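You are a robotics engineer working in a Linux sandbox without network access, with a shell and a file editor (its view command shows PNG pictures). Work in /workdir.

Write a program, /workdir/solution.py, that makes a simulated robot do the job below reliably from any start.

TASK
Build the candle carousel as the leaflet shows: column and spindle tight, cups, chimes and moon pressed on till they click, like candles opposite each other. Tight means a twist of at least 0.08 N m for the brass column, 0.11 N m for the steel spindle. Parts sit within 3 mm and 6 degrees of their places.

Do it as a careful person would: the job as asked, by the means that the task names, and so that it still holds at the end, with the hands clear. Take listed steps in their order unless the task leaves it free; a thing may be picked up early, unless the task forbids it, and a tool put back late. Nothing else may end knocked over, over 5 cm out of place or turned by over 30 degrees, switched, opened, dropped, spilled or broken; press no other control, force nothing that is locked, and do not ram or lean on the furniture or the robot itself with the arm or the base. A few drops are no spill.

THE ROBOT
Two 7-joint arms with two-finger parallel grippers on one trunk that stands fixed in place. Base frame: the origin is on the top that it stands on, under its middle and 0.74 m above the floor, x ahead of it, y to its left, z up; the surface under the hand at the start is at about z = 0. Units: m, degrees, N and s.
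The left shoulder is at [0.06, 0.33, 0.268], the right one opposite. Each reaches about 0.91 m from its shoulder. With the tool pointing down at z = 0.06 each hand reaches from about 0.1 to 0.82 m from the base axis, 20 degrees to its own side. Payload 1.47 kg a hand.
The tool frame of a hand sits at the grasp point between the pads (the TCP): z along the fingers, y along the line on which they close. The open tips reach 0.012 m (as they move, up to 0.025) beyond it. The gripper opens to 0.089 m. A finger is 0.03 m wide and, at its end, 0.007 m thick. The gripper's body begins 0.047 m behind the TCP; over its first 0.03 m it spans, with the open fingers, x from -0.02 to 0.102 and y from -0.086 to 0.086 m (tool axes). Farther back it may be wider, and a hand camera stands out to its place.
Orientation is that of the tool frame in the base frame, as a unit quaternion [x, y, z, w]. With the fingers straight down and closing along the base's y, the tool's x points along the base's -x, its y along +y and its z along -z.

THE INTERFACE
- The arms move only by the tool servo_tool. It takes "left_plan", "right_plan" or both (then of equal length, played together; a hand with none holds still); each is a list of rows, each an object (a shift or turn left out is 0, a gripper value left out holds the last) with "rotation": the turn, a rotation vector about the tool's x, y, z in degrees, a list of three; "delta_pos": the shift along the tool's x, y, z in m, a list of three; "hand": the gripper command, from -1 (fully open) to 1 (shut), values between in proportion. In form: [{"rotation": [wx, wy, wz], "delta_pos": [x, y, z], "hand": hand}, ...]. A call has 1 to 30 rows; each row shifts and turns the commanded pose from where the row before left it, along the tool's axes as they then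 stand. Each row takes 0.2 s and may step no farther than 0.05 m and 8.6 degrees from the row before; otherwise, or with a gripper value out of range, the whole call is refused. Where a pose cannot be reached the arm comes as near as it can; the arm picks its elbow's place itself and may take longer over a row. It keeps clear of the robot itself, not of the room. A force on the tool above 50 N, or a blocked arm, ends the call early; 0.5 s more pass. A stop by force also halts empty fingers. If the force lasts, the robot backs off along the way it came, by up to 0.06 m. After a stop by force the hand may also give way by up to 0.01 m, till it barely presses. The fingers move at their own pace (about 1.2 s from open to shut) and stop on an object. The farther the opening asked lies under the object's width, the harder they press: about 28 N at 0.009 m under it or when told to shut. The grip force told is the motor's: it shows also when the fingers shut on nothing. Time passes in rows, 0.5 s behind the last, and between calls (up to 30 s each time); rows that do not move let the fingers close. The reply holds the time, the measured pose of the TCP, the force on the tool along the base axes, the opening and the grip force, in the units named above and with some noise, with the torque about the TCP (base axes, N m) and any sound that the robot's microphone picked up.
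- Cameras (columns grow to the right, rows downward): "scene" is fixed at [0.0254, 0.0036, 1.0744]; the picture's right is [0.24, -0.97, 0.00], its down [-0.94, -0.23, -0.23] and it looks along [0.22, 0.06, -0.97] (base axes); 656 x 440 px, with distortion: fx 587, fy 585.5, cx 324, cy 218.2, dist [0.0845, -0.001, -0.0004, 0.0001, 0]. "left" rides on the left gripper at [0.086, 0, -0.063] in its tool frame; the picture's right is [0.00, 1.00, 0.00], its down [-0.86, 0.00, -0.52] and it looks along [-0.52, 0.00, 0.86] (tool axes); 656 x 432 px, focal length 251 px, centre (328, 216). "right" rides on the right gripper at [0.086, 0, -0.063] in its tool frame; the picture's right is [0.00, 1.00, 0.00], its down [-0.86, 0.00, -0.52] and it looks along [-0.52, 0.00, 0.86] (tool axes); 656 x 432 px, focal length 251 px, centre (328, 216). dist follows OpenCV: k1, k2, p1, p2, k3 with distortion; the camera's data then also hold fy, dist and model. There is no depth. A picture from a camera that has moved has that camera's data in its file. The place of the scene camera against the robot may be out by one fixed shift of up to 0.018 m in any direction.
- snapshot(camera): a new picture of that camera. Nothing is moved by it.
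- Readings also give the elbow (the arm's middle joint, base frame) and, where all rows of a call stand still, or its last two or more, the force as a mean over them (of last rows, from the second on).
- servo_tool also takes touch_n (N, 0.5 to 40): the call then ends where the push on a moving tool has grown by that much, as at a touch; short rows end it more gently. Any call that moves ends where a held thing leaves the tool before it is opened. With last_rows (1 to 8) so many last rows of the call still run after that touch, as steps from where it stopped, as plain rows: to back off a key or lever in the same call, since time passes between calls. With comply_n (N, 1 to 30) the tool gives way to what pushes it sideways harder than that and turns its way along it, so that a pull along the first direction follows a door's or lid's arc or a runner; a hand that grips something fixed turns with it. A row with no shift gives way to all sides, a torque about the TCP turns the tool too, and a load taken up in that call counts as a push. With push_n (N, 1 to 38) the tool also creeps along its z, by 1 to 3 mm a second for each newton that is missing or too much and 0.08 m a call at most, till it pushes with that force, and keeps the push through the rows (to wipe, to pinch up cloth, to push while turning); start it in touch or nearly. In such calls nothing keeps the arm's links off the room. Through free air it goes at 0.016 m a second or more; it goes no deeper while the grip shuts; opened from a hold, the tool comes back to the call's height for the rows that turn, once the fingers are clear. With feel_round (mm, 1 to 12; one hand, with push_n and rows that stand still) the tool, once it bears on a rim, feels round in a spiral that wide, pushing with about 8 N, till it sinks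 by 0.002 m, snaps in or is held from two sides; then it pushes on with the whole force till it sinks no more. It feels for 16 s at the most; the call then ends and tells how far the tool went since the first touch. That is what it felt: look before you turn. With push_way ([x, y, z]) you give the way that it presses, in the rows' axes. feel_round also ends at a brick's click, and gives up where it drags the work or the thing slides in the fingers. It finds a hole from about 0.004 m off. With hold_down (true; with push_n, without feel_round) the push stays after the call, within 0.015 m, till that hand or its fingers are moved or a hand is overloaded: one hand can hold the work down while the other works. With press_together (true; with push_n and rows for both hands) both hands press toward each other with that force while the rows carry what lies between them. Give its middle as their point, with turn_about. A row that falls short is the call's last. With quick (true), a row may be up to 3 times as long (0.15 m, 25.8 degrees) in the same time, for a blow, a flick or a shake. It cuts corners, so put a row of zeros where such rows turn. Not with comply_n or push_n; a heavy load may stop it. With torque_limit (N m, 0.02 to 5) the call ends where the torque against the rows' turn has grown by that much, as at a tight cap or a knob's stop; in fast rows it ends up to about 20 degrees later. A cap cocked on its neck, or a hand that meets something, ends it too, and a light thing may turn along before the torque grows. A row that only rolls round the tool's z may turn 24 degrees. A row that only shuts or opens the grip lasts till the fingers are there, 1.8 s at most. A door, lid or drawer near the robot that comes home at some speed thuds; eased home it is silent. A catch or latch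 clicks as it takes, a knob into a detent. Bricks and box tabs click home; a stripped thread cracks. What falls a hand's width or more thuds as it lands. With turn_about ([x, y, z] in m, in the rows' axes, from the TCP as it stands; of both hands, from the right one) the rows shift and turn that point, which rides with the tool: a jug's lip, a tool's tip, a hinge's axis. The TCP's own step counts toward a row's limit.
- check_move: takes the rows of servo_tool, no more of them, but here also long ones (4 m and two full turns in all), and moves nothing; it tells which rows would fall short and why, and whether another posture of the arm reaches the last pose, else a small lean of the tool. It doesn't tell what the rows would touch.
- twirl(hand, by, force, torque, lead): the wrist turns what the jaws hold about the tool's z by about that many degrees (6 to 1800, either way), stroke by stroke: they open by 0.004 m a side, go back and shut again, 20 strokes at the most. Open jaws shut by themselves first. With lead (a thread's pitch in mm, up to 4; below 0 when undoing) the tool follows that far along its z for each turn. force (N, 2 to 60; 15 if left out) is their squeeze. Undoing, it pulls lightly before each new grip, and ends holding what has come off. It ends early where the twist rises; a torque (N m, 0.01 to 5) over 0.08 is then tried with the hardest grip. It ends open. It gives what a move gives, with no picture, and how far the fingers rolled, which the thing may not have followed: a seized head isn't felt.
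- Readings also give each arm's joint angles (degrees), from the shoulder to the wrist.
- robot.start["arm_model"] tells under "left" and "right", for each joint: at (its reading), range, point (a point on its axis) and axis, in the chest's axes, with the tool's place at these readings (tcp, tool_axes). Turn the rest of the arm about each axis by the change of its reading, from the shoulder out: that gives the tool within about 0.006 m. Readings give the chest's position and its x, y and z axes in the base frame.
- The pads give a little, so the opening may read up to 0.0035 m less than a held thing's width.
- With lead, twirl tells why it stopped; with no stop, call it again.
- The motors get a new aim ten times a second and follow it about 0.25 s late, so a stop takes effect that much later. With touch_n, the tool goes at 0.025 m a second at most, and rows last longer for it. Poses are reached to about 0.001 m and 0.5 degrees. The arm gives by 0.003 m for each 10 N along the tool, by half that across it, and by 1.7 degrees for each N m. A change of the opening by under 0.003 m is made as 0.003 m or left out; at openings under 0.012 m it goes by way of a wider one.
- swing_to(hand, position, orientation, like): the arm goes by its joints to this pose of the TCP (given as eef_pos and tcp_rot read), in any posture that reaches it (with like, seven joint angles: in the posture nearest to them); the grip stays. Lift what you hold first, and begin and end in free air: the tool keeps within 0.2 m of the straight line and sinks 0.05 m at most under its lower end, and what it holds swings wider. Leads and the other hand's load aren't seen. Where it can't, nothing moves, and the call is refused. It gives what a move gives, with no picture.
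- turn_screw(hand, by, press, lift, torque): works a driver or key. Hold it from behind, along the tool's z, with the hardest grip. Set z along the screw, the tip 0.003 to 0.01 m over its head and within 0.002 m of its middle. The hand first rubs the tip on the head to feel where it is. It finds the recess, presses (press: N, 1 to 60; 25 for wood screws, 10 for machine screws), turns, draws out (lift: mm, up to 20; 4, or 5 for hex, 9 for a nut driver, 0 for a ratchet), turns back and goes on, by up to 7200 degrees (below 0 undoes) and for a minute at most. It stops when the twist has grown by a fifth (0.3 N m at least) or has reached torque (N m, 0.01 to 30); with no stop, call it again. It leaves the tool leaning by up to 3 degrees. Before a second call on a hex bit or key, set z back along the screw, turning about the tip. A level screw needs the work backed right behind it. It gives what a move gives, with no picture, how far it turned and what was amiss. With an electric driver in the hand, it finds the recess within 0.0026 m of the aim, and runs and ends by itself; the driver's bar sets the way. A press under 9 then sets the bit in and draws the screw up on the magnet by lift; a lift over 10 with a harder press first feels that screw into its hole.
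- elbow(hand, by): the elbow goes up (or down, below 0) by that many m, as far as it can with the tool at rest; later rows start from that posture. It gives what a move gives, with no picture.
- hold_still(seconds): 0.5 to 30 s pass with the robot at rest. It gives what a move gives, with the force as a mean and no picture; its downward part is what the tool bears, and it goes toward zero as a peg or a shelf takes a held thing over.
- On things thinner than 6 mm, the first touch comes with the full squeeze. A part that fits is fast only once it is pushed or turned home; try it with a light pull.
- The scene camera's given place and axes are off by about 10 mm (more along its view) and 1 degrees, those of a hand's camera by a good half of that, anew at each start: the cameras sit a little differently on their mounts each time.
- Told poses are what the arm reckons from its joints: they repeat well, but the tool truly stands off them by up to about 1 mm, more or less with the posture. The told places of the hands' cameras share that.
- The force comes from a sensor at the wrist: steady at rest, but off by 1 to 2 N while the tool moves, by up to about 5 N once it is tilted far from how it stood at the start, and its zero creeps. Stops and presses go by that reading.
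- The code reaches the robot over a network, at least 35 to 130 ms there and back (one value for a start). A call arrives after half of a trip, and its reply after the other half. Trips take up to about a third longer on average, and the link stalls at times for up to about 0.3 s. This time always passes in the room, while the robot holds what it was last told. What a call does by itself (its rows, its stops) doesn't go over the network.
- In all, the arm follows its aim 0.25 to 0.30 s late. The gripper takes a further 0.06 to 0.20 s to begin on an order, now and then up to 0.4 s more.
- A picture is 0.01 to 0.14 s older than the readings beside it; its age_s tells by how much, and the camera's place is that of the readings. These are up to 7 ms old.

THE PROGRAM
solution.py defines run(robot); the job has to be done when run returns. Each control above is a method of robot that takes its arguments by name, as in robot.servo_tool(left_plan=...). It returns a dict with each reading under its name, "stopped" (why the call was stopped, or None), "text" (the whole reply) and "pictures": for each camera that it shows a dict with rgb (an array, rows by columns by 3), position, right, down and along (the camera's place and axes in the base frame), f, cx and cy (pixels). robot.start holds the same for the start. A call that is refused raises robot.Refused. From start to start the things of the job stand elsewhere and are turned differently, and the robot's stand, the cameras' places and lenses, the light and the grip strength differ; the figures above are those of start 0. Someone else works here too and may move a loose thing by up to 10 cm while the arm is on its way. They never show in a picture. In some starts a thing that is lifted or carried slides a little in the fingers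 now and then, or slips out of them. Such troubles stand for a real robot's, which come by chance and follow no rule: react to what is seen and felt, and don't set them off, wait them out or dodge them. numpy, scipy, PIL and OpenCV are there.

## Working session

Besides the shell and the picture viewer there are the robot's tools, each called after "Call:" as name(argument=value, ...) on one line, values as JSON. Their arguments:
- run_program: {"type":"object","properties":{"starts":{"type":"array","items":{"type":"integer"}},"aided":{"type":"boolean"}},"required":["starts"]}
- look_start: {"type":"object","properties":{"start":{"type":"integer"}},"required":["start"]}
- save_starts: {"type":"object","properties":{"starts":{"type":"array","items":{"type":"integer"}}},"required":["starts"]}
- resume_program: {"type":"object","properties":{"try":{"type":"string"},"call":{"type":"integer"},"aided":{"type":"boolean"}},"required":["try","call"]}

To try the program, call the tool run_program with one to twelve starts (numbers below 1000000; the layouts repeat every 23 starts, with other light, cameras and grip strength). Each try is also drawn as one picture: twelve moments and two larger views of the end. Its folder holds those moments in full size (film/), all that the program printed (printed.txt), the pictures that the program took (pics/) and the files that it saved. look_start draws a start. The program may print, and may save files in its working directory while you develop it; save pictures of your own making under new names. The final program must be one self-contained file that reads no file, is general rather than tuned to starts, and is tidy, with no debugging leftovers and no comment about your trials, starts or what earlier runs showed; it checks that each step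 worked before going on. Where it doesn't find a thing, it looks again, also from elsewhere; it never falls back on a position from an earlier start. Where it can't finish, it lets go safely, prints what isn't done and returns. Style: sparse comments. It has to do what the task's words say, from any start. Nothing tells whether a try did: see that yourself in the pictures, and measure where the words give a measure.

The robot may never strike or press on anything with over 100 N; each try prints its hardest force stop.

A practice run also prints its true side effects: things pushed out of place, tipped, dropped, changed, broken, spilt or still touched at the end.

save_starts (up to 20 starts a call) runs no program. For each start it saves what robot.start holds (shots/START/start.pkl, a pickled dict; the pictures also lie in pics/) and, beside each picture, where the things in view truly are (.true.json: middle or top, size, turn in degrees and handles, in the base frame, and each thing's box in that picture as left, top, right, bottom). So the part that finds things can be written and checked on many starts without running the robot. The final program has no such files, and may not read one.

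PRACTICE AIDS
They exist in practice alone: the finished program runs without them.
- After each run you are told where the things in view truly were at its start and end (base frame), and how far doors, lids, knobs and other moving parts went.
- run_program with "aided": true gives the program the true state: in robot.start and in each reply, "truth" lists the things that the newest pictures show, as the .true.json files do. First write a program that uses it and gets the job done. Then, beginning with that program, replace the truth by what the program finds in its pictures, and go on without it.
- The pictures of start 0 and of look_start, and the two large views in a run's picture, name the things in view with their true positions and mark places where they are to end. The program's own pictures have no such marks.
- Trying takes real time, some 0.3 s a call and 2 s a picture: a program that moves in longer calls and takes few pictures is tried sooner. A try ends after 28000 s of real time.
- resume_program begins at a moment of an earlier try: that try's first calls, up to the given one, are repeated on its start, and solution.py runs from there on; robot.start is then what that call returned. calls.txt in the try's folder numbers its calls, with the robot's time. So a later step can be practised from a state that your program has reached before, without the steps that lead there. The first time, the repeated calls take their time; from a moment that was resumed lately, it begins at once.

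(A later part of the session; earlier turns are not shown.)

```bash
cd /workdir && cat dev/src/k_plan.py
```

```text
# ---------------------------------------------------------------- choosing grasps, seats and viewpoints

PARKED = np.array([-4.0, -49, 4, 144, 3, 85, 148])


def picks(hand, part, grasps, usable, extra=lambda grasp: 0):
    """The usable grasps that the hand can take on the part as it lies: cost, grasp, way and length of the run-in."""
    cell, space, options = hand.cell, Space(hand, skip=[part]), []
    resting = moved(part.T, np.clip(-hovering(part.shape, part.T[None], cell.floor)[0], 0, 0.002) * EZ)
    for grasp in grasps:
        tool = resting @ grasp.T
        if tool[2, 2] < -0.35 and (spare := space.tool(tool, grasp.width)) > 0:
            if (spare := min(spare, space.tool(tool, grasp.wide))) > 0:
                cost = grasp.cost + 2 * (1 + tool[2, 2]) + cramped(spare) / 2 + extra(grasp) + cell.luck()
                options.append((cost + abs(wrapped(yaw_of(tool @ inv(hand.T)))) / 360, grasp, tool))
    for cost, grasp, tool in (option for option in ranked(options) if usable(option[1])):
        hang = lowest(gripper_shape(round(grasp.width / MM)), tool) - lowest(part.shape, part.T)
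        for run_in in (0.03, 0.1):
            start = tool @ shift(0, 0, -run_in)
            if space.sweep([tool, start], grasp.wide) > 0:
                poses = [start, tool, moved(tool, 0.06 * EZ)]
                if way := space.way(poses, grasp.wide, above=cell.level() + max(0, hang), margin=0.001):
                    back = [moved(T, 0.004 * EZ) for T in (tool, start, way.poses[0])]
                    brushes = space.sweep(back, grasp.width, Body(part.shape, grasp.grip), -MM) < -MM
                    yield cost + way.cost + 4 * brushes, grasp, way, run_in
                    if not brushes:
                        break


def righting(part, grasp, grip):
    """The tool's attitude in which it can stand the part up, or so nearly that it settles upright; None if there is none."""
    if part.kind == "vane":
        return None
    full = frame((aligning(part.T[:3, 2], EZ) @ part.T @ inv(grip))[:3, :3])
    plumb = aligning(full[:3, 2], -EZ) @ full
    for T in [full, *steps(full, plumb, 1, 6)[:3]]:
        if T[2, 2] < -0.5 and lowest(shape_of(part.kind), T @ grip) < lowest(gripper_shape(round(grasp.wide / MM)), T) + 0.002:
            return T
    return None


def drags(hand, part):
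    """Where the shut fingertips can bear on the part, over its feet, to draw it into the open: cost and way."""
    cell, space, skin, shut = hand.cell, Space(hand, skip=[part]), part.skin(), gripper_shape(0)
    feet = skin[skin[:, 2] < skin[:, 2].min() + 0.0015, :2]
    support = cKDTree(cell.rng.dirichlet(np.full(len(feet), 2 / len(feet)), 600) @ feet)
    shifts = [by for by in lathe((0.05, 0), (0.02, 0), n=16)
              if min(space.around(part.shape, moved(part.T, s * by + 0.004 * EZ), 0) for s in (0.2, 0.6, 1)) > 0]
    options = []
    for point, yaw, lean, aside in itertools.product(part.skin(60), range(0, 360, 15), (0, 20, 35, 48), (-0.004, 0.004)):
        attitude = pointing(yaw, lean)
        tool = moved(attitude, point - apply(attitude, (0.015 if lean else 2.5 * aside, aside, tip_of(0))))
        if shut.depth(apply(inv(tool), skin)).min() > -MM and (spare := space.tool(tool, 0)) > 0:
            cost = 300 * support.query(point[:2])[0] + 40 * point[2] + lean / 25 + cramped(spare) / 2
            options.append((cost + cell.luck(), tool))
    shifts.sort(key=lambda by: cell.luck() / 100 - cell.openness(skin + by, part).mean())
    for cost, tool in ranked(options):
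        for by, run_in in itertools.product(shifts[:5], (0, 0.1)):
            over, back = moved(tool, 0.008 * EZ), shift(0, 0, -run_in)
            poses = [over @ back, over, tool, moved(tool, by), moved(over, by), moved(over, by) @ back]
            if space.sweep([*poses, moved(poses[-1], 0.07 * EZ)], 0) > 0 and (way := space.way(poses, 0, margin=-MM)):
                yield cost + way.cost, way
                break


def seatings(hand, part, grasp, grip, other_q=None):
    """The seats on which the hand can set the part in this grip: cost, host, seat and way."""
    cell, joint = hand.cell, JOINTS[part.kind]
    space, others, options = Space(hand, [part], (), other_q), cell.solids(part), []
    weights = sum(vane.seat[:2, 0] for vane in cell.fitted("vane"))
    for (host, spot), yaw in itertools.product(cell.seats(part.kind), range(0, 360, joint.yaw)):
        seat = spot @ turn(EZ, yaw)
        tool = host.T @ seat @ inv(grip)
        spare = space.tool(tool, grasp.loose)
        if spare > -0.001 and (spare := min(spare, space.tool(tool, grasp.width))) > -0.001:
            eye = apply(tool, hand.camera[:3, 3]) + 0.02 * EZ
            mouth = apply(host.T @ seat, circle(0.007, joint.clear * MM + 0.003, n=8))
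            cost = cramped(spare) + 4 * hidden(eye, mouth, [o for o in others if o is not host]).mean()
            cost += abs(wrapped(yaw_of(tool @ inv(hand.T)))) / 720 + 2 * max(0, hand.side * tool[1, 2])
            options.append((cost + (norm(weights + seat[:2, 0]) if part.kind == "vane" else 0), host, seat, tool))
    for cost, host, seat, tool in ranked(options):
        hover = moved(tool, (joint.clear + 6) * MM * EZ)
        if way := space.way([hover, tool], grasp.loose, Body(shape_of(part.kind), grip), cell.top() + 0.008, -0.001):
            yield cost + way.cost, host, seat, way


def fitting_costs(hand, part):
    """A function that gives the cost of fitting the part from a hold, with the other hand parked; inf if it can't be."""
    costs = {}

    def cost(hold):
        if hold.family not in costs:
            costs[hold.family] = (cheapest(seatings(hand, part, hold, hold.grip, PARKED), 2) or [np.inf])[0]
        return costs[hold.family]

    return cost


def takeovers(kind, grasp, grip, fitting):
    """The holds that this grip leaves free for the other hand, with their costs."""
    shut, wide = (Body(gripper_shape(round(opening / MM)), inv(grip)) for opening in (grasp.width, grasp.wide))
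    for hold in holds_of(kind):
        spare = np.inf if fitting(hold) < np.inf else 0
        for back, fingers in ((0, shut), (0, wide), (0.02, shut), (0.05, shut)):
            if spare > 0.0025:
                spare = min(spare, clearance(Body(gripper_shape(round(hold.wide / MM)), hold.T @ shift(0, 0, -back)), fingers))
        if spare > 0.0025:
            yield hold.cost + cramped(spare) + fitting(hold), hold


def meetings(giver, part, grasp, grip, fitting):
    """Where the other hand can take the part over in a hold: cost, hold, the giver's pose and its way."""
    taker, load, space = giver.other, Body(shape_of(part.kind), grip), Space(giver, skip=[part])
    for cost, hold in ranked(takeovers(part.kind, grasp, grip, fitting))[:4]:
        mine, theirs = inv(grip)[:3, 2], hold.T[:3, 2]
        across = unit(theirs - mine) * giver.side
        up = unit(np.cross(across, np.cross(-mine - theirs + 1e-3 * hold.T[:3, 0], across)))
        level = frame(np.array([np.cross(across, up), across, up]))
        places = [(z / 0.1 + abs(y - 0.17 * giver.side) / 0.3 + (abs(yaw) + abs(pitch) + abs(roll)) / 70,
                   moved(turn(EZ, yaw) @ turn(EY, pitch) @ turn(EX, roll) @ level @ shift(*-hold.centre), (x, y, z)))
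                  for x in (0.3, 0.38) for y in (-0.2, 0, 0.2) for z in (0.14, 0.19, 0.26, 0.34)
                  for yaw in (0, -35, 35) for pitch in (0, -35, 35) for roll in (0, -20, 20)]
        tries = 0
        for extra, T in ranked(places):
            tool, start = T @ inv(grip), T @ hold.T @ shift(0, 0, -0.05)
            if tries > 25 or min(space.tool(tool, grasp.wide, load), space.tool(start, hold.wide)) < 0.015:
                continue
            tries += 1
            way = space.way([tool, tool @ shift(0, 0, -0.05)], grasp.wide, load)
            if way and apart(way.poses[0], tool)[0] < 0.03:
                posture = giver.arm.follow(way.postures[:1], way.poses[:2])[0, -1]
                theirs = Space(taker, [part], (), posture, grasp.width).way([start, T @ hold.T], hold.wide, margin=0.001)
                if theirs:
                    yield cost + extra + way.cost + theirs.cost, hold, tool, way._replace(postures=way.postures[:1])
                    tries += 8


def viewpoints(hand, points, distance, heading, leans, unlike, subjects):
    """Poses from which the hand's camera sees the points, from another side than the eyes in unlike; with their ways."""
    space, middle, options = Space(hand), points.mean(0), []
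    others = [*hand.cell.solids(*subjects), *hand.cell.room[1:], hand.other.gripper(),
              Body(Balls(hand.other.arm.balls(hand.other.q)[0], BALL_RADIUS))]
    for yaw, (number, lean) in itertools.product(range(0, 360, 20), enumerate(leans)):
        eye = apply(hand.facing(middle, distance, pointing(heading + yaw, lean)), hand.camera[:3, 3])
        cost = 5 * hidden(eye, points, others).mean() + abs(wrapped(yaw)) / 120 + 0.25 * number
        cost += sum(max(0, 55 - angle(eye - middle, other - middle)) / 12 for other in unlike)
        options += [(cost + 3 * (far - 1), hand.facing(middle, distance * far, pointing(heading + yaw, lean)))
                    for far in (1, 1.2, 1.5, 1.8)]
    for cost, T in ranked(options):
        if space.tool(T, hand.opening) > 0.018 and (way := space.way([T], hand.opening, margin=0.014)) and way.cost < 3.5:
            yield T, way
```

```bash
cd /workdir && cat dev/src/f_space.py dev/src/g_hand.py
```

```text
# ---------------------------------------------------------------- keeping clear

GRIPPER_MARGIN = np.array([0.6, 0.6, 1, 1, 2, 2, 2, 2, 2, 2, 5, 5, 6, 6, 6]) * MM
TOOL_BALLS = np.array([(0, 0, -0.11, 0.056), (0, 0.055, -0.06, 0.035), (0, -0.055, -0.06, 0.035), (0, 0, -0.01, 0.05),
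                       (0.092, 0, -0.088, 0.026)])
FAR, ROOMY = 0.05, 0.014
# Where the tool stays on its ways if it can: low, and with a load also over the middle of the table.
EMPTY_BOUNDS, LOADED_BOUNDS, NO_BOUNDS = ((-1, -1, 0), (1, 1, 0.5)), ((0.12, -0.5, 0), (0.6, 0.5, 0.45)), ((-1,) * 3, (1,) * 3)

Way = collections.namedtuple("Way", "cost poses postures")


class Space:
    """What one hand has to keep clear of, with the other arm as it is or in a posture to come.

    The methods give the room to spare, up to FAR.
    """

    def __init__(self, hand, skip=(), extra=(), other_q=None, other_opening=None):
        cell, other = hand.cell, hand.other
        self.hand, self.arm = hand, hand.arm
        other_q = other.q if other_q is None else other_q
        gripper = Body(gripper_shape(round((other_opening or other.opening) / MM)), other.arm.pose(other_q)[0])
        fixtures = [*cell.fixtures, *extra]
        self.points = np.vstack([b.skin() for b in (*cell.parts, *fixtures, gripper) if b not in skip and b is not hand.held])
        self.tree = cKDTree(self.points[np.unique(np.floor(self.points / 0.008) @ (1, 1e3, 1e6), return_index=True)[1]])
        self.balls = np.vstack([other.arm.balls(other_q)[0], self.arm.shoulder - np.outer(np.arange(7) * 0.04, EZ)])
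        self.radii, self.unreachable = np.r_[BALL_RADIUS, [0.05] * 7], []
        self.planes = np.vstack([b.shape.planes @ inv(b.T) for b in fixtures])
        starts = np.cumsum([0] + [len(b.shape.planes) for b in fixtures])
        self.first = np.concatenate([b.shape.first + start for b, start in zip(fixtures, starts)])

    def over_fixtures(self, points):
        return outside(self.planes, self.first, points).min(-1)

    def around(self, shape, T, margin):
        back = inv(T)
        local = apply(back, self.points)
        local = local[((local > shape.corners.min(0) - FAR / 2) & (local < shape.corners.max(0) + FAR / 2)).all(1)]
        corner_margin = np.repeat(np.broadcast_to(margin, len(shape.pieces)), [len(p) for p in shape.pieces])
        return min((shape.depth(local) - margin).min(initial=FAR / 2),
                   (shape.depth(apply(back, self.balls)).min(1) - self.radii).min() - 0.012,
                   (self.over_fixtures(apply(T, shape.corners)) - corner_margin).min())

    def tool(self, T, opening, load=None):
        """load is a body in the tool's frame."""
        spare = self.around(gripper_shape(round(opening / MM)), T, GRIPPER_MARGIN)
        return spare if load is None or spare < 0 else min(spare, self.around(load.shape, T @ load.T, 0.5 * MM))

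    def sweep(self, poses, opening, load=None, enough=0.0):
        spare = self.tool(poses[0], opening, load)
        for A, B in zip(poses, poses[1:]):
            for T in steps(A, B, 0.008, 5):
                if spare < enough:
                    return spare
                spare = min(spare, self.tool(T, opening, load))
        return spare

    def links(self, q):
        balls = self.arm.balls(q)
        moving, radius = balls[:, BALL_LINK > 1], BALL_RADIUS[BALL_LINK > 1]
        gaps = [np.minimum(self.tree.query(moving, distance_upper_bound=0.12)[0], self.over_fixtures(moving)) - radius - 0.01,
                (norm(moving[:, :, None] - self.balls[:-7]) - BALL_RADIUS).min(2) - radius - 0.015]
        T = self.arm.pose(q)
        tool = TOOL_BALLS[:, :3] @ T[:, :3, :3].transpose(0, 2, 1) + T[:, None, :3, 3]
        for far_end, radii, last_link in ((tool, TOOL_BALLS[:, 3], 4), (balls[:, 26:], BALL_RADIUS[26:], 2)):
            near_end = BALL_LINK <= last_link
            gaps.append((norm(far_end[:, :, None] - balls[:, None, near_end]) - BALL_RADIUS[near_end]).min(2) - radii)
        return np.hstack(gaps).min(1).clip(max=FAR)

    def at_least(self, poses, opening, load):
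        """A quick lower bound on the tool's room in many poses."""
        pieces = gripper_shape(round(opening / MM)).pieces + ([load.skin()] if load else [])
        centres = np.array([(piece.min(0) + piece.max(0)) / 2 for piece in pieces])
        radii = np.array([norm(piece - centre).max() for piece, centre in zip(pieces, centres)])
        balls = centres @ poses[:, :3, :3].transpose(0, 2, 1) + poses[:, None, :3, 3]
        gaps = np.minimum(self.tree.query(balls, distance_upper_bound=0.14)[0], self.over_fixtures(balls))
        gaps = np.minimum(gaps, (norm(balls[:, :, None] - self.balls) - self.radii).min(2))
        return (gaps - radii).min(1) - 0.012

    def swing(self, a, b, opening, load):
        """Whether the joints can go straight from a to b; near either end it may be as tight as that end is."""
        def needed(first, last, enough):
            return np.minimum(enough, np.minimum(first + 0.1 * gone, last + 0.1 * gone[::-1]) - 0.002)

        coarse = self.arm.pose(np.linspace(a, b, 9))
        length = norm(np.diff(coarse[:, :3, 3], axis=0)).sum() + 0.002 * np.abs(b - a).max()
        path = np.linspace(a, b, int(length / 0.014) + 2)
        links, poses, gone = self.links(path), self.arm.pose(path), np.linspace(0, length, len(path))
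        if (links < needed(links[0], links[-1], 0.004)).any():
            return False
        bound = self.at_least(poses, opening, load)
        least = needed(*(ROOMY if bound[i] > ROOMY else self.tool(poses[i], opening, load) for i in (0, -1)), ROOMY)
        return all(self.tool(poses[i], opening, load) >= least[i] for i in np.argsort(bound) if bound[i] < least[i])

    def route(self, goals, opening, load, bounds, effort):
        """Postures that lead to one of the goals: trees grow from both ends until they meet."""
        rng, arm = self.hand.cell.rng, self.arm
        ends = arm.pose(np.array([self.hand.q, goals[0]]))[:, :3, 3]
        low, high = np.minimum(bounds[0], ends.min(0) - 0.03), np.maximum(bounds[1], ends.max(0) + 0.03)

        def free(a, b):
            places = arm.pose(np.linspace(a, b, 9))[:, :3, 3]
            return ((low < places) & (places < high)).all() and self.swing(a, b, opening, load)

        def roomy(q, spare):
            return self.links(q[None])[0] > 0.005 and self.tool(arm.pose(q)[0], opening, load) > spare

        def sprout(q, first):
            T = arm.pose(q)[0]
            by = (0.07 * EZ, -0.08 * T[:3, 2], 0.16 * EZ)[first] if first < 3 else rng.normal((0, 0, 0.03), 0.06)
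            (new,), (reached,) = arm.solve(moved(T, by), q[None])
            if not reached or first > 2 and rng.random() < 0.5:
                home = (0, -40, 0, 125, 0, 80, q[6]) - q
                new = q + rng.random() * (0.6 * home + rng.normal(size=7) * (35, 20, 25, 25, 40, 30, 70))
            T = arm.pose(new)[0]
            tame = first < 3 or arm.room(new) > 12 and T[2, 3] < 0.58 and T[2, 2] < 0.3 and abs(new[2]) < 100
            fine = tame and arm.room(new) > 5 and arm.plainness(new[None])[0] > 0.9
            return new if fine and roomy(new, ROOMY) and free(q, new) else None

        def shortened(route):
            ahead = next(i for i in range(len(route) - 1, 0, -1) if i == 1 or free(route[0], route[i]))
            return [route[ahead]] + (shortened(route[ahead:]) if ahead < len(route) - 1 else [])

        for goal in goals:
            if free(self.hand.q, goal):
                return [goal]
        trees = [[self.hand.q]], [[goal] for goal in goals]
        for earlier in self.hand.trail[:-6:-1]:
            if not (roomy(earlier, 0.004) and free(trees[0][-1][-1], earlier)):
                break
            trees[0].append([*trees[0][-1], earlier])
            for goal in goals:
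                if free(earlier, goal):
                    return shortened([*trees[0][-1], goal])
        for number in range(effort):
            mine, theirs = trees[number % 2], trees[1 - number % 2]
            branch = mine[0 if number < 6 else rng.integers(len(mine))]
            if (new := sprout(branch[-1], number // 2)) is not None:
                mine.append([*branch, new])
                for other in sorted(theirs, key=lambda other: norm(other[-1] - new))[:3]:
                    if free(new, other[-1]):
                        route = [*branch, new, *other[::-1]]
                        return shortened(route[::-1] if number % 2 else route)
        return None

    def way(self, poses, opening, load=None, above=0.0, margin=0.003):
        """How the tool can come down on the first pose from a safe height and follow the others, if it can."""
        if any(np.abs(T - poses[0])[:3].max(0) @ (1, 1, 1, 10) < 0.4 for T in self.unreachable):
            return None
        bottom = lowest(gripper_shape(round(opening / MM)), poses[0])
        if load:
            bottom = min(bottom, lowest(load.shape, poses[0] @ load.T))
        high = moved(poses[0], max(0, max(above, self.hand.cell.level()) + 0.008 - bottom) * EZ)
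        if self.sweep([poses[0], high], opening, load, margin) < margin:
            return None
        postures, cost = self.tracks(self.arm.postures(high, self.hand.q), [high, *poses])
        if not len(postures):
            self.unreachable.append(poses[0])
            return None
        return Way(cost.min(), [high, *poses], postures[np.argsort(cost)])

    def tracks(self, postures, poses):
        """Those of the postures from which the arm can follow the poses, and their costs."""
        paths = self.arm.follow(postures, poses)
        paths = paths[~np.isnan(paths).any((1, 2))]
        for shunned in self.hand.shunned:
            paths = paths[np.abs(paths - shunned)[..., :6].max(2).min(1) > 12]
        spare = self.links(paths.reshape(-1, 7)).reshape(paths.shape[:2]).min(1)
        cost = self.arm.awkwardness(paths.reshape(-1, 7)).reshape(paths.shape[:2]).max(1)
        cost += np.abs(paths[:, 0] - self.hand.q).max(1) / 200 + np.maximum(0, 0.03 - spare) / 0.02
        return paths[spare > 0.004, 0], cost[spare > 0.004]


# ---------------------------------------------------------------- the hands

CAMERA_TURN = Rotation.from_euler("zy", [90, -31.15], degrees=True).as_matrix()
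CAMERA_PLACE = {"left": (0.0862, 0, -0.0639), "right": (0.0862, 0, -0.0617)}
WIDE = 0.0887


class Trouble(Exception):
    """A step that didn't work."""


class Hand:
    """T is the tool as the joints tell it, aim as it is commanded; sag leads from T to where it truly hangs."""

    def __init__(self, cell, name, model):
        self.cell, self.name, self.side = cell, name, 1 if name == "left" else -1
        self.arm = Arm(model, shift(*cell.robot.start["chest position"]))
        self.camera, self.mount = frame(CAMERA_TURN, CAMERA_PLACE[name]), Pose()
        self.held = self.grip = self.grasp = self.aim = None
        self.trail, self.shunned = [], []
        self.sag, self.zero, self.ceiling, self.backing = np.eye(4), np.zeros(3), 0.0, 0.0

    @property
    def other(self):
        return self.cell.hands[OTHER[self.name]]

    @property
    def tool(self):
        return self.T @ self.sag

    def read(self, reply):
        def reading(what):
            return np.array(reply[f"{self.name}_{what}"])

        self.q, self.opening = reading("joint angles"), float(reading("opening"))
        self.T = frame(Rotation.from_quat(reading("tcp_rot")).as_matrix(), reading("eef_pos"))
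        self.moment = reading("moment")
        self.force = np.array(reply.get(f"{self.name}_mean force", reading("contact_force")))
        if self.aim is None or apart(self.aim, self.T)[0] > 0.005 + 0.0008 * norm(self.force):
            self.aim = self.T
        if self.held:
            self.held.T = self.tool @ self.grip

    def gripper(self):
        return Body(gripper_shape(round(self.opening / MM)), self.tool)

    def load(self):
        return self.held and Body(self.held.shape, self.grip)

    def row_to(self, T):
        """One row, as finely as the arm takes it."""
        step = untwist(inv(self.aim) @ T)
        by, about = step[:3].round(4), np.degrees(step[3:]).round(1)
        self.aim = self.aim @ twist(np.r_[by, np.radians(about)])
        return {"delta_pos": by.tolist(), "rotation": about.tolist()}

    def servo(self, poses, rest=0, **options):
        """Commands the poses one after the other; tells whether a limit among the options ended that."""
        poses = poses + [None] * rest
        for i in range(0, len(poses), 30):
            start = self.aim
            rows = [{} if T is None else self.row_to(T) for T in poses[i:i + 30]]
            end = self.aim
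            reply = self.cell.call("servo_tool", **{f"{self.name}_plan": rows}, **options)
            stopped = reply["stopped"]
            if "out of reach" in reply["text"] and not stopped and apart(end, self.T)[0] > 0.003:
                self.aim = self.T
                self.shunned.append(self.q)
                raise Trouble(f"the {self.name} hand fell short of its aim")
            if stopped and "row's line" in stopped:
                course, gone = end[:3, 3] - start[:3, 3], self.T[:3, 3] - start[:3, 3]
                self.aim = between(start, end, gone @ course / (course @ course + 1e-12))
            elif stopped:
                self.aim = self.T
            if stopped and "asked" not in stopped:
                raise Trouble(f"the {self.name} hand was stopped: {stopped}")
            if stopped:
                return True
        return False

    def line(self, target, step=0.04, **options):
        return self.servo(steps(self.aim, target @ inv(self.sag), step, 8), **options)

    def move(self, by, **options):
        return self.line(moved(self.aim @ self.sag, by), **options)

    def roll(self, degrees, lead=0.0, **options):
        turns = np.linspace(0, degrees, int(abs(degrees) / 23.8) + 2)[1:]
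        return self.servo([self.aim @ turn(EZ, a) @ shift(0, 0, lead * a / 360) for a in turns], **options)

    def free_roll(self, way):
        """How far the tool can roll in one of the two ways."""
        rising = way * self.arm.axes[6] @ self.arm.tool[:3, 2] > 0
        room = (self.arm.high[6] - self.q[6] if rising else self.q[6] - self.arm.low[6]) - 25
        space = Space(self, skip=[p for p in self.cell.parts if norm(p.T[:2, 3] - self.T[:2, 3]) < 0.01])
        blocked = [a - 15 for a in np.arange(15, room + 15, 15) if space.tool(self.T @ turn(EZ, way * a), self.opening) < 0]
        return way * max(0, min([room, *blocked]))

    def jaws(self, opening):
        if abs(opening - self.opening) > 0.002 or not opening:
            command = float(np.clip(1 - 2 * opening / WIDE, -1, 1))
            self.cell.call("servo_tool", **{f"{self.name}_plan": [{"hand": command}]})

    def close_on(self, part, grasp):
        self.zero = self.force
        self.jaws(0)
        if not -0.003 < self.opening - grasp.width < 0.002:
            width = self.opening
            self.cell.misses.append(Part(part.kind, part.T, part.shape))
            self.jaws(max(grasp.wide, width + 0.008))
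            raise Trouble(f"the fingers closed to {width / MM:.0f} mm, not on the {part.kind}")
        grip = inv(self.tool) @ part.T @ grasp.T @ grasp.grip
        self.grip = shift(y=-apply(grip, grasp.centre)[1]) @ grip
        self.held, self.grasp, part.shape = part, grasp, shape_of(part.kind)

    def let_go(self):
        self.held = None
        self.jaws(self.grasp.loose)

    def lift(self, height, pivot=None):
        """Lifts the part gently. One that stands in a hole is first set upright about the pivot, and rocked if it binds."""
        start, tilts = self.tool, [np.eye(4)] * 2
        if pivot is not None:
            rocks = [turn(EX, 0)] + [turn(axis, a) for axis in (EX, EY) for a in (2, -2)]
            tilts = [shift(*pivot) @ rock @ aligning(self.held.T[:3, 2], EZ) @ shift(*-pivot) for rock in rocks]
        for tilt in tilts:
            if max(apart(tilt @ start, self.tool) / np.array([MM, 0.8])) > 1:
                self.line(tilt @ start, step=0.003, rest=2)
            if not self.move(height * EZ, step=0.002, rest=2, touch_n=4.5) and self.force[2] > self.zero[2] - 3.5:
                return
        self.line(start, rest=2)
        kind = self.held.kind
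        self.let_go()
        raise Trouble(f"the {kind} is caught")

    def shove(self, goal, most):
        """Presses down in small steps, giving way sideways, until it clicks, is past the goal or has that force."""
        for _ in range(24):
            force, miss = self.force - self.zero, goal[:3, 3] - self.tool[:3, 3]
            if self.cell.clicked or force[2] > most or miss[2] > (0.005 if most > 20 else -0.0004):
                break
            aside = 0.14 * MM * force + 0.5 * (miss - miss.clip(-0.5 * MM, 0.5 * MM))
            self.move((*aside[:2], -0.0018 if most > 20 else -0.0012), rest=2)
        self.line(moved(self.tool, 0.0003 * EZ), step=0.005, rest=2)

    def tug(self):
        """Tells by a light pull whether the held part is fast."""
        start = self.tool[2, 3]
        for _ in range(12):
            self.move(MM * EZ, rest=2)
            if (pull := self.zero[2] - self.force[2]) > 2.5:
                self.move(-0.3 * MM * pull * EZ)
                return True
            if self.tool[2, 3] > start + 0.0035:
                break
        return False

    def swing(self, q):
        self.aim, self.sag = self.arm.pose(q)[0], np.eye(4)
        try:
            reply = self.cell.call("swing_to", hand=self.name, position=self.aim[:3, 3].tolist(), like=q.tolist(),
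                                   orientation=Rotation.from_matrix(self.aim[:3, :3]).as_quat().tolist())
        except self.cell.robot.Refused:
            self.aim = self.T
            return False
        if reply["stopped"]:
            self.aim = self.T
            raise Trouble(f"the {self.name} hand was stopped: {reply['stopped']}")
        return True

    def glide(self, goal):
        """Joint-wise straight to the goal, in as many swings as keep the tool near its chords."""
        path = self.arm.pose(np.linspace(self.q, goal, 13))[:, :3, 3]
        bulge = norm(np.cross(path - path[0], unit(path[-1] - path[0] + 1e-6))).max()
        sag = min(path[0, 2], path[-1, 2]) - path[:, 2].min()
        if bulge < 0.16 and sag < 0.035 and self.swing(goal):
            return np.abs(goal - self.q).max() < 20
        stops = self.q + np.outer((0.5, 0.4, 0.6, 0.3, 0.7), goal - self.q)
        stop = stops[self.arm.plainness(stops).argmax()]
        return np.abs(goal - self.q).max() > 12 and self.glide(stop) and self.glide(goal)

    def withdraw(self):
        """Backs out of where the fingers are and rises to the height from which the hand came down."""
        backing, self.backing = self.backing, 0.0
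        if backing:
            self.move(-backing * self.T[:3, 2], step=0.015)
        if self.ceiling > self.T[2, 3] + 0.003:
            self.move((self.ceiling - self.T[2, 3]) * EZ, step=0.025 if self.held else 0.035)
        self.ceiling = 0.0

    def travel(self, way, effort=300):
        """Goes to the top of the way, above all loose things; tells whether it got there."""
        self.withdraw()
        space = Space(self, extra=[slab((-300, 900), (-900, 900), (0, self.cell.level() / MM - 12))])
        near = LOADED_BOUNDS if self.held else EMPTY_BOUNDS
        for first, bounds in [(0, near), (3, near), (0, near)] + [(0, NO_BOUNDS)] * 2 * (effort > 50):
            goals = way.postures[first:first + 3]
            route = len(goals) and space.route(goals, self.opening, self.load(), bounds, effort)
            if route:
                self.trail = [self.q, *route]
                arrived = all(self.glide(q) for q in route)
                distance, turned = apart(way.poses[0], self.T)
                if arrived or distance < 0.004 and turned < 2 and len(space.tracks(self.q[None], way.poses)[0]):
                    self.ceiling = way.poses[0][2, 3]
                    return True
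        return False

    def follow(self, way):
        if not (way and self.travel(way)):
            raise Trouble(f"the {self.name} hand found no free way")

    def park(self, busy=None):
        """Goes aside; farther, where it can, if the other hand is to be busy at a point on this side."""
        self.withdraw()
        spots = [(0.3, 0.32, 0.3), (0.2, 0.68, 0.3), (0.52, 0.33, 0.44), (0.22, 0.34, 0.27)]
        if farther := busy is not None and busy[1] * self.side > 0.1:
            spots = [spots[2]] if busy[0] < 0.3 else [spots[1], spots[3]]
        places = [moved(pointing(-yaw * self.side), (x, y * self.side, z)) for x, y, z in spots for yaw in (30, -30, 90, 0)]
        if any(apart(T, self.T)[0] < 0.01 for T in places):
            return
        space = Space(self)
        ways = filter(None, (space.way([T], self.opening, self.load()) for T in places))
        if not any(self.travel(way) for way in itertools.islice(ways, 4)) and not farther:
            raise Trouble(f"the {self.name} hand found no way aside")

    def facing(self, point, distance, attitude):
        """The tool's pose in which the camera sees the point clear of the fingers."""
        camera = attitude @ self.camera
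        return moved(attitude, point - distance * camera[:3, :3] @ unit((0, -0.24, 1)) - camera[:3, 3])

    def snap(self):
        view = View(self.cell.call("snapshot", camera=self.name)["pictures"][self.name], self.mount)
        self.sag = inv(self.T) @ view.told @ inv(self.camera)
        place = shift(0, self.opening / 2, tip_of(self.opening))
        view.fingers = [Body(shape_of("finger"), self.tool @ turn(EZ, a) @ place) for a in (0, 180)]
        view.gripper = Body(gripper_shape(round(self.opening / MM), camera=False), self.tool)
        view.screens = [self.other.gripper()]
        view.screens += [Body(Balls(h.arm.balls(h.q)[0], BALL_RADIUS)) for h in (self, self.other)]
        if self.held:
            self.held.T = self.tool @ self.grip
        return view

    def calibrate(self, view):
        """Finds where the camera sits on the hand from the dark outline of the fingers."""
        lines = []
        for finger in view.fingers:
            index, trust = view.contour(finger, most=140)
            lines.append(view.lines(finger, index[(trust == 1) & (finger.shape.at[index, 2] > -0.025)]))
        local, _, normal = map(np.vstack, zip(*lines))
        guesses = np.array(list(itertools.product(np.arange(-0.022, 0.023, 0.002), repeat=3)))
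        uv, light = view.pixels(local - guesses[:, None]), np.log(view.rgb.mean(2) + 8)
        contrast = np.clip(view.sample(uv + 4 * normal, light) - view.sample(uv - 4 * normal, light), 0, 0.7)
        self.mount.T = self.mount.T @ shift(*guesses[contrast.mean(1).argmax()])
        fit([(view, finger) for finger in view.fingers], {self.mount: doubt(6, 0.7)}, reaches=(6, 4, 3, 2, 1.5))
```

```bash
cd /workdir && cat dev/src/d_kin.py; cat dev/ex/dbg.py; cat dev/ex/pk.py
```

```text
# ---------------------------------------------------------------- the arms

# Balls round the links of the stretched-out arm, from its shoulder: link, x, y, z, radius.
ARM_BALLS = np.array([
    (0, 0, 0, -0.24, 0.052), (0, 0, 0, -0.2, 0.052), (0, 0, 0, -0.16, 0.052), (0, 0, 0, -0.12, 0.052),
    (1, 0, 0, -0.08, 0.052), (1, 0, 0.01, -0.04, 0.054), (1, 0, 0, 0, 0.052), (1, 0, 0.04, 0, 0.052),
    (2, 0, 0.075, 0, 0.052), (2, 0, 0.075, 0.045, 0.048), (2, 0, 0.06, 0.085, 0.048), (2, 0, 0.02, 0.1, 0.05),
    (2, 0, 0, 0.125, 0.05), (2, 0, 0, 0.16, 0.05), (3, 0, 0, 0.2, 0.05), (3, 0.025, -0.005, 0.245, 0.052),
    (3, 0.0525, 0, 0.293, 0.05), (3, 0.0525, -0.04, 0.293, 0.05), (4, 0.0525, -0.075, 0.293, 0.05),
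    (4, 0.025, -0.07, 0.33, 0.047), (4, 0, -0.045, 0.36, 0.047), (4, -0.025, -0.005, 0.38, 0.048),
    (4, -0.025, 0, 0.42, 0.047), (4, -0.025, 0, 0.46, 0.047), (5, -0.025, 0, 0.5, 0.046),
    (5, -0.025, -0.025, 0.53, 0.044), (5, -0.025, -0.06, 0.56, 0.038), (5, -0.025, -0.07, 0.6, 0.038),
    (5, -0.025, -0.06, 0.6355, 0.044), (5, -0.025, -0.02, 0.6355, 0.044), (6, -0.025, 0.025, 0.6355, 0.044),
    (6, -0.063, 0.01, 0.64, 0.044), (6, -0.101, 0, 0.635, 0.044), (6, -0.101, 0, 0.665, 0.044),
    (6, -0.101, 0, 0.695, 0.044), (6, -0.101, 0, 0.725, 0.044)])
BALL_LINK = ARM_BALLS[:, 0].astype(int)
BALL_RADIUS = ARM_BALLS[:, 4]


class Arm:
    """Kinematics of one arm; joint angles in degrees, batched along the first axis."""

    def __init__(self, model, chest):
        back, points, axes = chest, [], []
        for point, axis, at in zip(np.array(model["point"]), unit(model["axis"]), model["at"]):
            points.append(apply(back, point))
            axes.append(back[:3, :3] @ axis)
            back = back @ shift(*point) @ turn(axis, -at) @ shift(*-point)
        self.tool = back @ frame(Rotation.from_matrix(np.array(model["tool_axes"]).T).as_matrix(), model["tcp"])
        self.points, self.axes = np.array(points), np.array(axes)
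        self.spin = np.array([cross_matrix(w) for w in axes])
        self.spin2 = self.spin @ self.spin
        self.low, self.high = np.array(model["range"]).T
        self.shoulder = self.points[0]
        self.side = np.sign(self.axes[0, 2])
        self.centres = self.shoulder + ARM_BALLS[:, 1:4] * (1, self.side, 1)

    def links(self, q):
        a = np.radians(q)[:, :, None, None]
        joint = np.zeros((len(q), 7, 4, 4))
        joint[..., :3, :3] = np.eye(3) + np.sin(a) * self.spin + (1 - np.cos(a)) * self.spin2
        joint[..., :3, 3] = self.points - (joint[..., :3, :3] @ self.points[:, :, None])[..., 0]
        joint[..., 3, 3] = 1
        out = np.empty((len(q), 8, 4, 4))
        out[:, 0] = np.eye(4)
        for i in range(7):
            out[:, i + 1] = out[:, i] @ joint[:, i]
        return out

    def pose(self, q):
        return self.links(np.atleast_2d(q))[:, 7] @ self.tool

    def balls(self, q):
        L = self.links(np.atleast_2d(q))[:, BALL_LINK]
        return (L[..., :3, :3] @ self.centres[:, :, None])[..., 0] + L[..., :3, 3]

    def solve(self, targets, q, rounds=30):
        """Joint angles near q that reach the targets, and which of them do."""
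        q = np.array(q, float)
        for i in range(rounds + 1):
            L = self.links(q)
            T = L[:, 7] @ self.tool
            rot = Rotation.from_matrix(targets[..., :3, :3] @ T[:, :3, :3].transpose(0, 2, 1)).as_rotvec()
            miss = np.c_[targets[..., :3, 3] - T[:, :3, 3], 0.25 * rot]
            if i == rounds or norm(miss).max(initial=0) < 2e-5:
                return q, norm(miss) < 3e-4
            w = (L[:, :7, :3, :3] @ self.axes[:, :, None])[..., 0]
            p = (L[:, :7, :3, :3] @ self.points[:, :, None])[..., 0] + L[:, :7, :3, 3]
            J = np.concatenate([np.cross(w, T[:, None, :3, 3] - p), 0.25 * w], 2)
            damping = (1e-5 + 0.02 * norm(miss))[:, None, None] * np.eye(6)
            step = np.degrees(J @ np.linalg.solve(J.transpose(0, 2, 1) @ J + damping, miss[..., None]))[..., 0]
            q += step / np.maximum(1, np.abs(step).max(1, keepdims=True) / 25)

    def room(self, q):
        return np.minimum(q - self.low, self.high - q).min(-1)

    def plainness(self, q):
        """Falls from 1 to 0 toward postures with the wrist straight or high over the shoulder, at which swings go astray."""
        wrist = self.balls(q)[:, 29] - self.shoulder
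        return np.minimum(np.abs(q[:, 5]) / 25, norm(wrist - 0.45 * EZ) / 0.2).clip(max=1)

    def awkwardness(self, q):
        tight = np.maximum(0, 25 - np.minimum(q - self.low, self.high - q))
        straight_wrist = np.maximum(0, 25 - np.abs(q[..., 5]))
        elbow = self.balls(q)[:, 16, 2]
        twisted = (q[..., 2] / 150) ** 2 + (q[..., 4] / 170) ** 2 + 0.8 * (q[..., 5] < 0)
        return ((tight ** 2).sum(-1) + straight_wrist ** 2) / 300 + 8 * np.maximum(0, 0.52 - elbow) + twisted

    def postures(self, target, near=None):
        """Different joint sets that reach the target, within the joints' ranges."""
        wrist = apply(target, (0, 0, -0.2)) - self.shoulder
        bearing = np.degrees(np.arctan2(wrist[1], wrist[0]))
        side = self.side
        seeds = np.array([(side * (bearing - swivel), -10, side * swivel, 125, roll, 60 if abs(roll) < 100 else -30, 0)
                          for swivel in (-60, -30, 0, 30, 60) for roll in (-150, -70, 0, 70, 150)], float)
        rot = Rotation.from_matrix(self.pose(seeds)[:, :3, :3].transpose(0, 2, 1) @ target[:3, :3]).as_quat()
        seeds[:, 6] = side * np.degrees(2 * np.arctan2(rot[:, 2], rot[:, 3]))
        if near is not None:
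            seeds = np.vstack([near, seeds])
        q, reached = self.solve(target, seeds)
        q = (q + 178) % 360 - 178
        q[:, 3] = (q[:, 3] + 90) % 360 - 90
        return q[reached & (self.room(q) > 4)]

    def follow(self, q, poses):
        """The postures passed on straight lines through the poses from each of q; NaN where that fails."""
        path, here = [q], poses[0]
        for pose in poses[1:]:
            for T in steps(here, pose, 0.04, 20):
                q, reached = self.solve(T, q, 8)
                path.append(np.where((reached & (self.room(q) > 4))[:, None], q, np.nan))
            here = pose
        return np.stack(path, 1)
np.set_printoptions(precision=1,suppress=True,linewidth=200)
os.makedirs('raw',exist_ok=True); os.makedirs('ev',exist_ok=True)
_CELLS=[]; _LOG=open('log.txt','w',buffering=1); _R=None
def log(*a): print('#%d t%.0f'%(_R.n,_R.t),*a,file=_LOG)
_print=print
def print(*a,**k):
    _print(*a,**k)
    if not k: log('PRINT',*a)
class Rec:
    def __init__(s,robot): s.r=robot; s.Refused=robot.Refused; s.start=robot.start; s.n=0; s.t=robot.start.get('time',0); s.last=robot.start; s.truth=robot.start.get('truth'); s.seen=set()
    def __getattr__(s,name):
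        def f(**k):
            if time.time()-_T0>CAP: raise TimeoutError('cap')
            try: r=getattr(s.r,name)(**k)
            except s.r.Refused as e:
                log('REFUSED',name,k.get('hand'),str(e)[:70],np.round(k.get('like',0)),'from',np.round(s.last.get(k.get('hand','')+'_joint angles',0)),'other',np.round(s.last.get(OTHER.get(k.get('hand'),'')+'_joint angles',0))); raise
            s.n+=1; s.t=r.get('time',s.t)
            if name not in s.seen: s.seen.add(name); log('keys',name,list(r.keys()))
            if name=='snapshot':
                s.truth=r.get('truth'); s.file=os.path.abspath('raw/%04d.png'%s.n); cv2.imwrite(s.file,r['pictures'][k['camera']]['rgb'][:,:,::-1],[cv2.IMWRITE_PNG_COMPRESSION,1]); log('  . snap',k['camera'])
            else:
                s.last=r; h=k.get('hand') or ('left' if 'left_plan' in k else 'right')
                extra=[l for l in r['text'].split('\n') if l and not l.startswith(('left_','right_','time','chest')) and 'joints allow' not in l]
                e=' | '.join(extra).replace('the force on the tool changed by as much as was asked','TOUCH').replace("the commanded pose now lies on the row's line, as far along as the tool got",'').replace('the commanded pose is now the measured one','=')
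                q=np.array(r[h+'_joint angles'])
                log('  .',name[:5],h[0],np.array(r[h+'_eef_pos'])*1000,'F',np.array(r.get(h+'_mean force',r[h+'_contact_force'])),'Mz %.2f'%r[h+'_moment'][2],'o %.1f'%(r[h+'_opening']*1000),
                    'q %s'%q.round().astype(int)+(' off %.0f'%np.abs(q-k['like']).max() if 'like' in k else ''),*(['like',np.round(k['like']).astype(int)] if 'like' in k and np.abs(q-k['like']).max()>8 else []),*(['!!',e[:300]] if e else []))
                if _CELLS and hasattr(_CELLS[0],'hands'):
                    c=_CELLS[0]; A=c.hands[h].arm; b=A.balls(q)[0][BALL_LINK>1]; rad=BALL_RADIUS[BALL_LINK>1]
                    for nm in ('wall','back','leaflet'):
                        w=getattr(c,nm); g=w.shape.depth(apply(inv(w.T),b)).min(-1)-rad
                        if g.min()<0.006: log('TIGHT',h,nm,'%.0f'%(g.min()*1000),'ball',8+g.argmin())
                    g=(norm(b[:,None]-c.hands[OTHER[h]].arm.balls(np.array(r[OTHER[h]+'_joint angles']))[0])-BALL_RADIUS).min(1)-rad
                    if g.min()<0.012: log('TIGHT',h,'other %.0f'%(g.min()*1000))
            return r
        return f
NAMES={'bar':'bell bar','hub':'hub','base':'base'}
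def true_of(part):
    ts=[t for t in (_R.truth or []) if (part.kind.split()[0] in t['name'])]
    if not ts: return ''
    t=min(ts,key=lambda t:norm(np.array(t['centre'])-part.middle())); return 'TRUE d%s y%s t%s'%((part.middle()-t['centre'])*1000,t['yaw'],t['tilt'])
_vi=View.__init__
def _init(s,p,m): _vi(s,p,m); _FILES[id(s.rgb)]=_R.file
View.__init__=_init
def traced(cls,name,after=None,keep=False):
    f=getattr(cls,name)
    def g(s,*a,**k):
        if keep: dump((s,a,k),'ev/%04d_%s.pkl'%(_R.n,name))
        brief=[getattr(x,'name',None) or getattr(x,'kind',None) or (x if isinstance(x,str) else '') for x in (s,*a)]
        log('>',name,*filter(None,brief)); c=time.process_time()
        try: r=f(s,*a,**k)
        except Trouble as e: log('< %s TROUBLE'%name,e); raise
        c=time.process_time()-c
        if after: log('<',name,after(r,s,*a,**k),'cpu %.1f'%c if c>1 else '')
        return r
    setattr(cls,name,g)
def _parts(s): return ''.join('\n      %s %s m%.2f %s'%(p.kind,pr(p.T),p.merit,true_of(p)) for p in s.parts)
traced(Cell,'survey',lambda r,s:'wall %.3f missing %s'%(s.wall.T[1,3],s.missing())+_parts(s))
traced(Cell,'search',lambda r,s,*a:s.missing())
traced(Scene,'identify',lambda r,s,v:'%d views, missing %s'%(len(v),s.missing()),True)
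traced(Scene,'locate_fixtures',lambda r,s,v:r,True)
traced(Cell,'inspect',lambda r,s,p:'%d views m%.2f'%(len(r[1]),p.merit)+(' -> %s m%.2f moved %s %s'%(pr(r[0].T),r[0].merit,dv(p.T,r[0].T),true_of(r[0])) if r[0] else ' GONE %s'%pr(p.T)))
traced(Cell,'fetch',lambda r,s,k:r and r.name,True)
traced(Cell,'pick',lambda r,s,h,p,v,g,*a:'grasp %s w%.1f fam %s lean %.0f'%(g.centre*1000,g.width*1000,g.family,tilt_of(h.T@inv(DOWN))),True)
for _n in ('hand_over','set_down','drag','bring','place','recheck','find_carousel','recover','screw','approach'): traced(Cell,_n,None,_n in('place','hand_over'))
traced(Cell,'check_carousel',lambda r,s,v:'%s %s %.2f/%.2f'%(r,pr(s.base.T),*rating(v,s.base,s.solids())),True)
traced(Cell,'measure',lambda r,s,h,v,host,e:'%.2f slid %s'%(r,dv(inv(h.grasp.T),h.grip))+(' host %s %.2f'%(pr(host.T),rating([*v,*e],host,s.solids())[0]) if host else ''),True)
traced(Cell,'follow_slide',lambda r,s,h,v:'%d views slid %s'%(len(v),dv(inv(h.grasp.T),h.grip)),True)
traced(Cell,'face',lambda r,s,p,v:'%s seat yaw %.1f %.2f'%(pr(p.T),yaw_of(p.seat),rating(v,p,s.solids())[0]),True)
traced(Cell,'review',None,True); traced(Hand,'lift')
traced(Cell,'bites',lambda r,s,*a:r)
traced(Cell,'insert',lambda r,s,h,host,seat,o:'%s left %s'%(r,(h.tool[:3,3]-(host.T@seat@inv(h.grip))[:3,3])*1000),True)
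traced(Cell,'sits',lambda r,s,p,v:'%s %s %.2f %s'%(r,pr(p.T),rating(v,p,s.solids())[0],true_of(p)),True)
_travel=Hand.travel
def _tr(s,way,*a):
    c=time.process_time(); r=_travel(s,way,*a)
    if not r or time.process_time()-c>3: log('travel',s.name,r,'cpu %.1f'%(time.process_time()-c))
    return r
Hand.travel=_tr
_run=run
RESUME=STOP=None; CAP=4000; _T0=time.time(); MOST=99
def run(robot):
    global _R
    _R=Rec(robot); t=time.time(); cells=[]; init=Cell.__init__
    def made(s,r):
        s.misses=[]
        if RESUME:
            c,a,k=load(RESUME,_R); s.__dict__.update(c.__dict__)
            for h in s.hands.values(): h.cell=s; h.aim=None
            s.call('hold_still',seconds=0.5); Cell.survey=lambda s:None
        else: init(s,r)
        if STOP:
            old=Cell.fetch; Cell.fetch=lambda s,kind:old(s,kind) if kind!=STOP else 1/0
        rec=Cell.recover; n=[0]
        def counted(s):
            n[0]+=1
            if n[0]>MOST: raise TimeoutError('troubles')
            rec(s)
        Cell.recover=counted
        cells.append(s); _CELLS.append(s)
    Cell.__init__=made
    try: _run(_R)
    except Exception as e: print('ERR',repr(e),[(f.name,f.lineno) for f in traceback.extract_tb(e.__traceback__) if f.name not in 'fg'][-6:])
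    print('end: unfitted',len(cells[0].unfitted()),'calls',_R.n,'t %.0f wall %.0f cpu %.0f'%(_R.t,time.time()-t,time.process_time()))
import pickle,io,os,time,traceback,glob
_G=globals(); _KEYS={}
def _keyed(name):
    f=_G[name]
    def g(*a,**k):
        r=f(*a,**k); _KEYS[id(r)]=(name,a,k); return r
    _G[name]=g
_keyed('shape_of'); _keyed('gripper_shape')
class _P(pickle.Pickler):
    def persistent_id(s,o):
        if isinstance(o,type) and _G.get(o.__name__) is o and o.__module__==Cell.__module__: return ('class',o.__name__)
        if id(o) in _KEYS and isinstance(o,Solid): return ('call',)+_KEYS[id(o)]
        if type(o).__name__=='Rec': return ('robot',)
        if isinstance(o,np.ndarray) and o.ndim==3 and o.shape[0]>400 and id(o) in _FILES: return ('rgb',_FILES[id(o)])
_FILES={}
class _U(pickle.Unpickler):
    robot=None; cache={}
    def persistent_load(s,p):
        if p[0]=='class': return _G[p[1]]
        if p[0]=='call': return _G[p[1]](*p[2],**p[3])
        if p[0]=='robot': return s.robot
        if p[0]=='rgb':
            a=cv2.GaussianBlur(cv2.imread(p[1])[:,:,::-1].astype(np.float32),(0,0),0.6); _FILES[id(a)]=p[1]; return a
def dump(o,f):
    with open(f,'wb') as h: _P(h,4).dump(o)
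def load(pat,robot=None):
    u=_U(open(sorted(glob.glob(pat if pat[0]=='/' else '/workdir/runs/'+pat))[0],'rb')); u.robot=robot; return u.load()
def pr(T): return '[%.1f %.1f %.1f] y%.1f t%.1f'%(*(T[:3,3]*1000),yaw_of(T),tilt_of(T))
def dv(A,B): return '[%.1f %.1f %.1f | %.1f %.1f %.1f]'%tuple(untwist(inv(A)@B)*np.r_[[1000]*3,[57.3]*3])
def overlay(view,bodies,others=(),centre=None,half=70,scale=3):
    c=view.project(bodies[0].middle()) if centre is None else np.array(centre,float)
    o=np.round(np.clip(c,0,view.size)-half); M=np.array([[scale,0,-o[0]*scale],[0,scale,-o[1]*scale]],float)
    im=cv2.warpAffine(view.rgb[:,:,::-1].copy(),M,(int(2*half*scale),)*2,flags=cv2.INTER_CUBIC)
    im=(255*np.clip(im/255,0,1)**0.8).astype(np.uint8)
    for b in bodies:
        idx,outer=view.contour(b,list(others)+list(bodies),200)
        if len(idx)==0: continue
        _,uv,n=view.lines(b,idx)
        for p,k in zip((uv-o)*scale,outer>0.5): cv2.circle(im,(int(p[0]*8),int(p[1]*8)),7,(255,0,0) if k else (0,160,0),-1,cv2.LINE_AA,3)
    return cv2.rotate(im,cv2.ROTATE_180)
```

```bash
cd /workdir && cat dev/ev.py dev/t_route.py | head -80; grep -v '  \. ' runs/035_start97/log.txt | grep -n -i -A3 'bar' | head -80
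```

```text
exec(open('/workdir/dev/lib.py').read())
exec(open('/workdir/dev/ex/pk.py').read())
def out(ims,cols=4): sheet(ims,'/workdir/dev/v/a.png',cols=cols)
_load=load
def load(pat,robot=None):
    c,a,k=_load(pat,robot)
    cell=c if isinstance(c,Scene) else c.cell
    if not hasattr(cell,'back'): cell.back=back_wall(cell.leaflet.T[0,3]+0.185)
    cell.__dict__.setdefault('misses',[]); Body.carrier=None
    for h in cell.hands.values(): h.__dict__.setdefault('shunned',[])
    return c,a,k
__name__='x'
exec(open('/workdir/dev/t_drop.py').read())
import builtins
rt=Space.route; stats=collections.Counter(); info=[]
def route(s,goals,opening,load,bounds,effort):
    t=time.process_time(); r=rt(s,goals,opening,load,bounds,effort); key=('load' if load else 'empty','free' if bounds is NO_BOUNDS else 'near',bool(r))
    stats[key]+=1; stats[key+('cpu',)]+=time.process_time()-t
    if r and bounds is NO_BOUNDS:
        P=np.vstack([s.arm.pose(np.linspace(a,b,9))[:,:3,3] for a,b in zip([s.hand.q]+r,r)])
        info.append('%s %s %s box %s %s'%(key[0],s.hand.q.round(),r[-1].round(),P.min(0).round(2),P.max(0).round(2)))
    return r
Space.route=route
for run in sys.argv[1:]:
    k=int(run.split('start')[1])%23
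    for f in sorted(glob.glob('/workdir/runs/%s/ev/*_fetch.pkl'%run)):
        c,a,_=load(f); c.__class__=M; c.robot=b=Bot(k); c.out=[]
        for n,h in c.hands.items(): b.q[n]=h.q; b.o[n]=h.opening; b.aim[n]=b.arm[n].pose(h.q)[0]
        try: c.place(c.fetch(a[0]))
        except Trouble as e: info.append('T '+str(e))
        except Exception as e: info.append('E '+repr(e))
        for i in info: builtins.print(run,f[-14:-10],a[0],i,flush=True)
        info.clear()
for k in sorted(stats,key=str): builtins.print(k,round(stats[k]))
26:      bar [204.6 -278.3 8.4] y-93.5 t90.4 m0.70 TRUE d[-0.2  0.2 -0.7] y86.0 t90
27-      vane [468.8 -228.2 12.4] y-159.2 t29.0 m0.79 TRUE d[-0.1  0.4 -1.1] y-159.0 t28
28-      vane [302.4 -388.7 19.6] y-90.2 t1.6 m0.75 TRUE d[ 0.4 -0.   5.4] y-90.0 t3
29-      white candle [324.6 265.4 3.7] y48.9 t0.3 m0.69 TRUE d[-0.3 -0.3  6.4] y-90.0 t0
--
62:#132 t256 > fetch bar
63:#132 t256 > inspect bar
64-#144 t275 < inspect 2 views m0.70 -> [205.5 -277.8 10.0] y86.8 t94.7 m0.65 moved [-0.6 1.6 -0.9 | -0.5 6.7 -179.8] TRUE d[0.7 0.7 0.3] y86.0 t90 
65:#146 t280 > pick right bar
66:#153 t294 > approach right bar
67:#157 t299 < approach TROUBLE the fingers closed to 0 mm, not on the bar
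68:#157 t299 < pick TROUBLE the fingers closed to 0 mm, not on the bar
69:#157 t299 < fetch TROUBLE the fingers closed to 0 mm, not on the bar
70:#157 t299 PRINT Trouble: the fingers closed to 0 mm, not on the bar.
71-#157 t299 > recover
72-#161 t307 > search
73-#161 t307 < search [] 
74:#161 t307 > fetch bar
75:#161 t307 > inspect bar
76-#171 t323 < inspect 2 views m0.65 -> [204.7 -278.3 7.7] y-94.0 t89.5 m0.53 moved [-0.9 1.8 0.6 | -0.2 5.8 -179.2] TRUE d[-0.2  0.3 -1.2] y86.0 t90 cpu 1.2
77:#173 t328 > pick right bar
78:#178 t338 > approach right bar
79-#181 t341 > lift right
80-#183 t346 < pick grasp [-41.   0.  13.] w4.8 fam None lean 0 
81-#183 t346 > hand_over right
--
88:#197 t362 > approach left bar
89-#202 t368 < fetch left cpu 3.1
90-#202 t368 > place left
91-#202 t368 > bring left
--
100:#223 t396 > sits bar
101-#223 t396 < sits True [351.0 -57.5 89.0] y102.6 t0.0 0.75 TRUE d[ 0.  -0.5 -1.2] y-77.0 t0 
102-#223 t396 > fetch spindle
103-#223 t396 > inspect spindle
--
184:#462 t862 > measure right bar
185-#462 t862 < measure 0.87 slid [0.3 -0.3 -0.7 | -0.9 -0.4 -0.1] host [350.6 -57.4 89.1] y101.2 t0.1 0.76 
186:#462 t862 > insert right bar
187-#489 t896 < insert True left [ 0.3 -0.  -4.1] 
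188-#495 t905 > sits chime
189-#495 t905 < sits True [358.9 -97.7 96.2] y101.2 t0.0 0.72  
--
204:#520 t941 > measure right bar
205-#520 t941 < measure 0.81 slid [-0.1 -0.2 -0.3 | -0.5 0.3 0.1] host [351.0 -57.2 88.7] y102.3 t0.0 0.82 
206:#520 t941 > insert right bar
207-#543 t969 < insert True left [-0.  0. -2.] 
208-#550 t976 > sits chime
209-#550 t976 < sits True [342.3 -17.4 96.2] y102.3 t0.0 0.56  
--
552:#1205 t1913 > face bar
553-#1205 t1913 < face [350.5 -57.5 88.8] y101.4 t0.1 seat yaw 90.0 0.87 
554-#1205 t1913 > face hub
555-#1205 t1913 < face [349.8 -57.7 157.8] y163.5 t1.6 seat yaw 152.2 0.70 cpu 1.2
```

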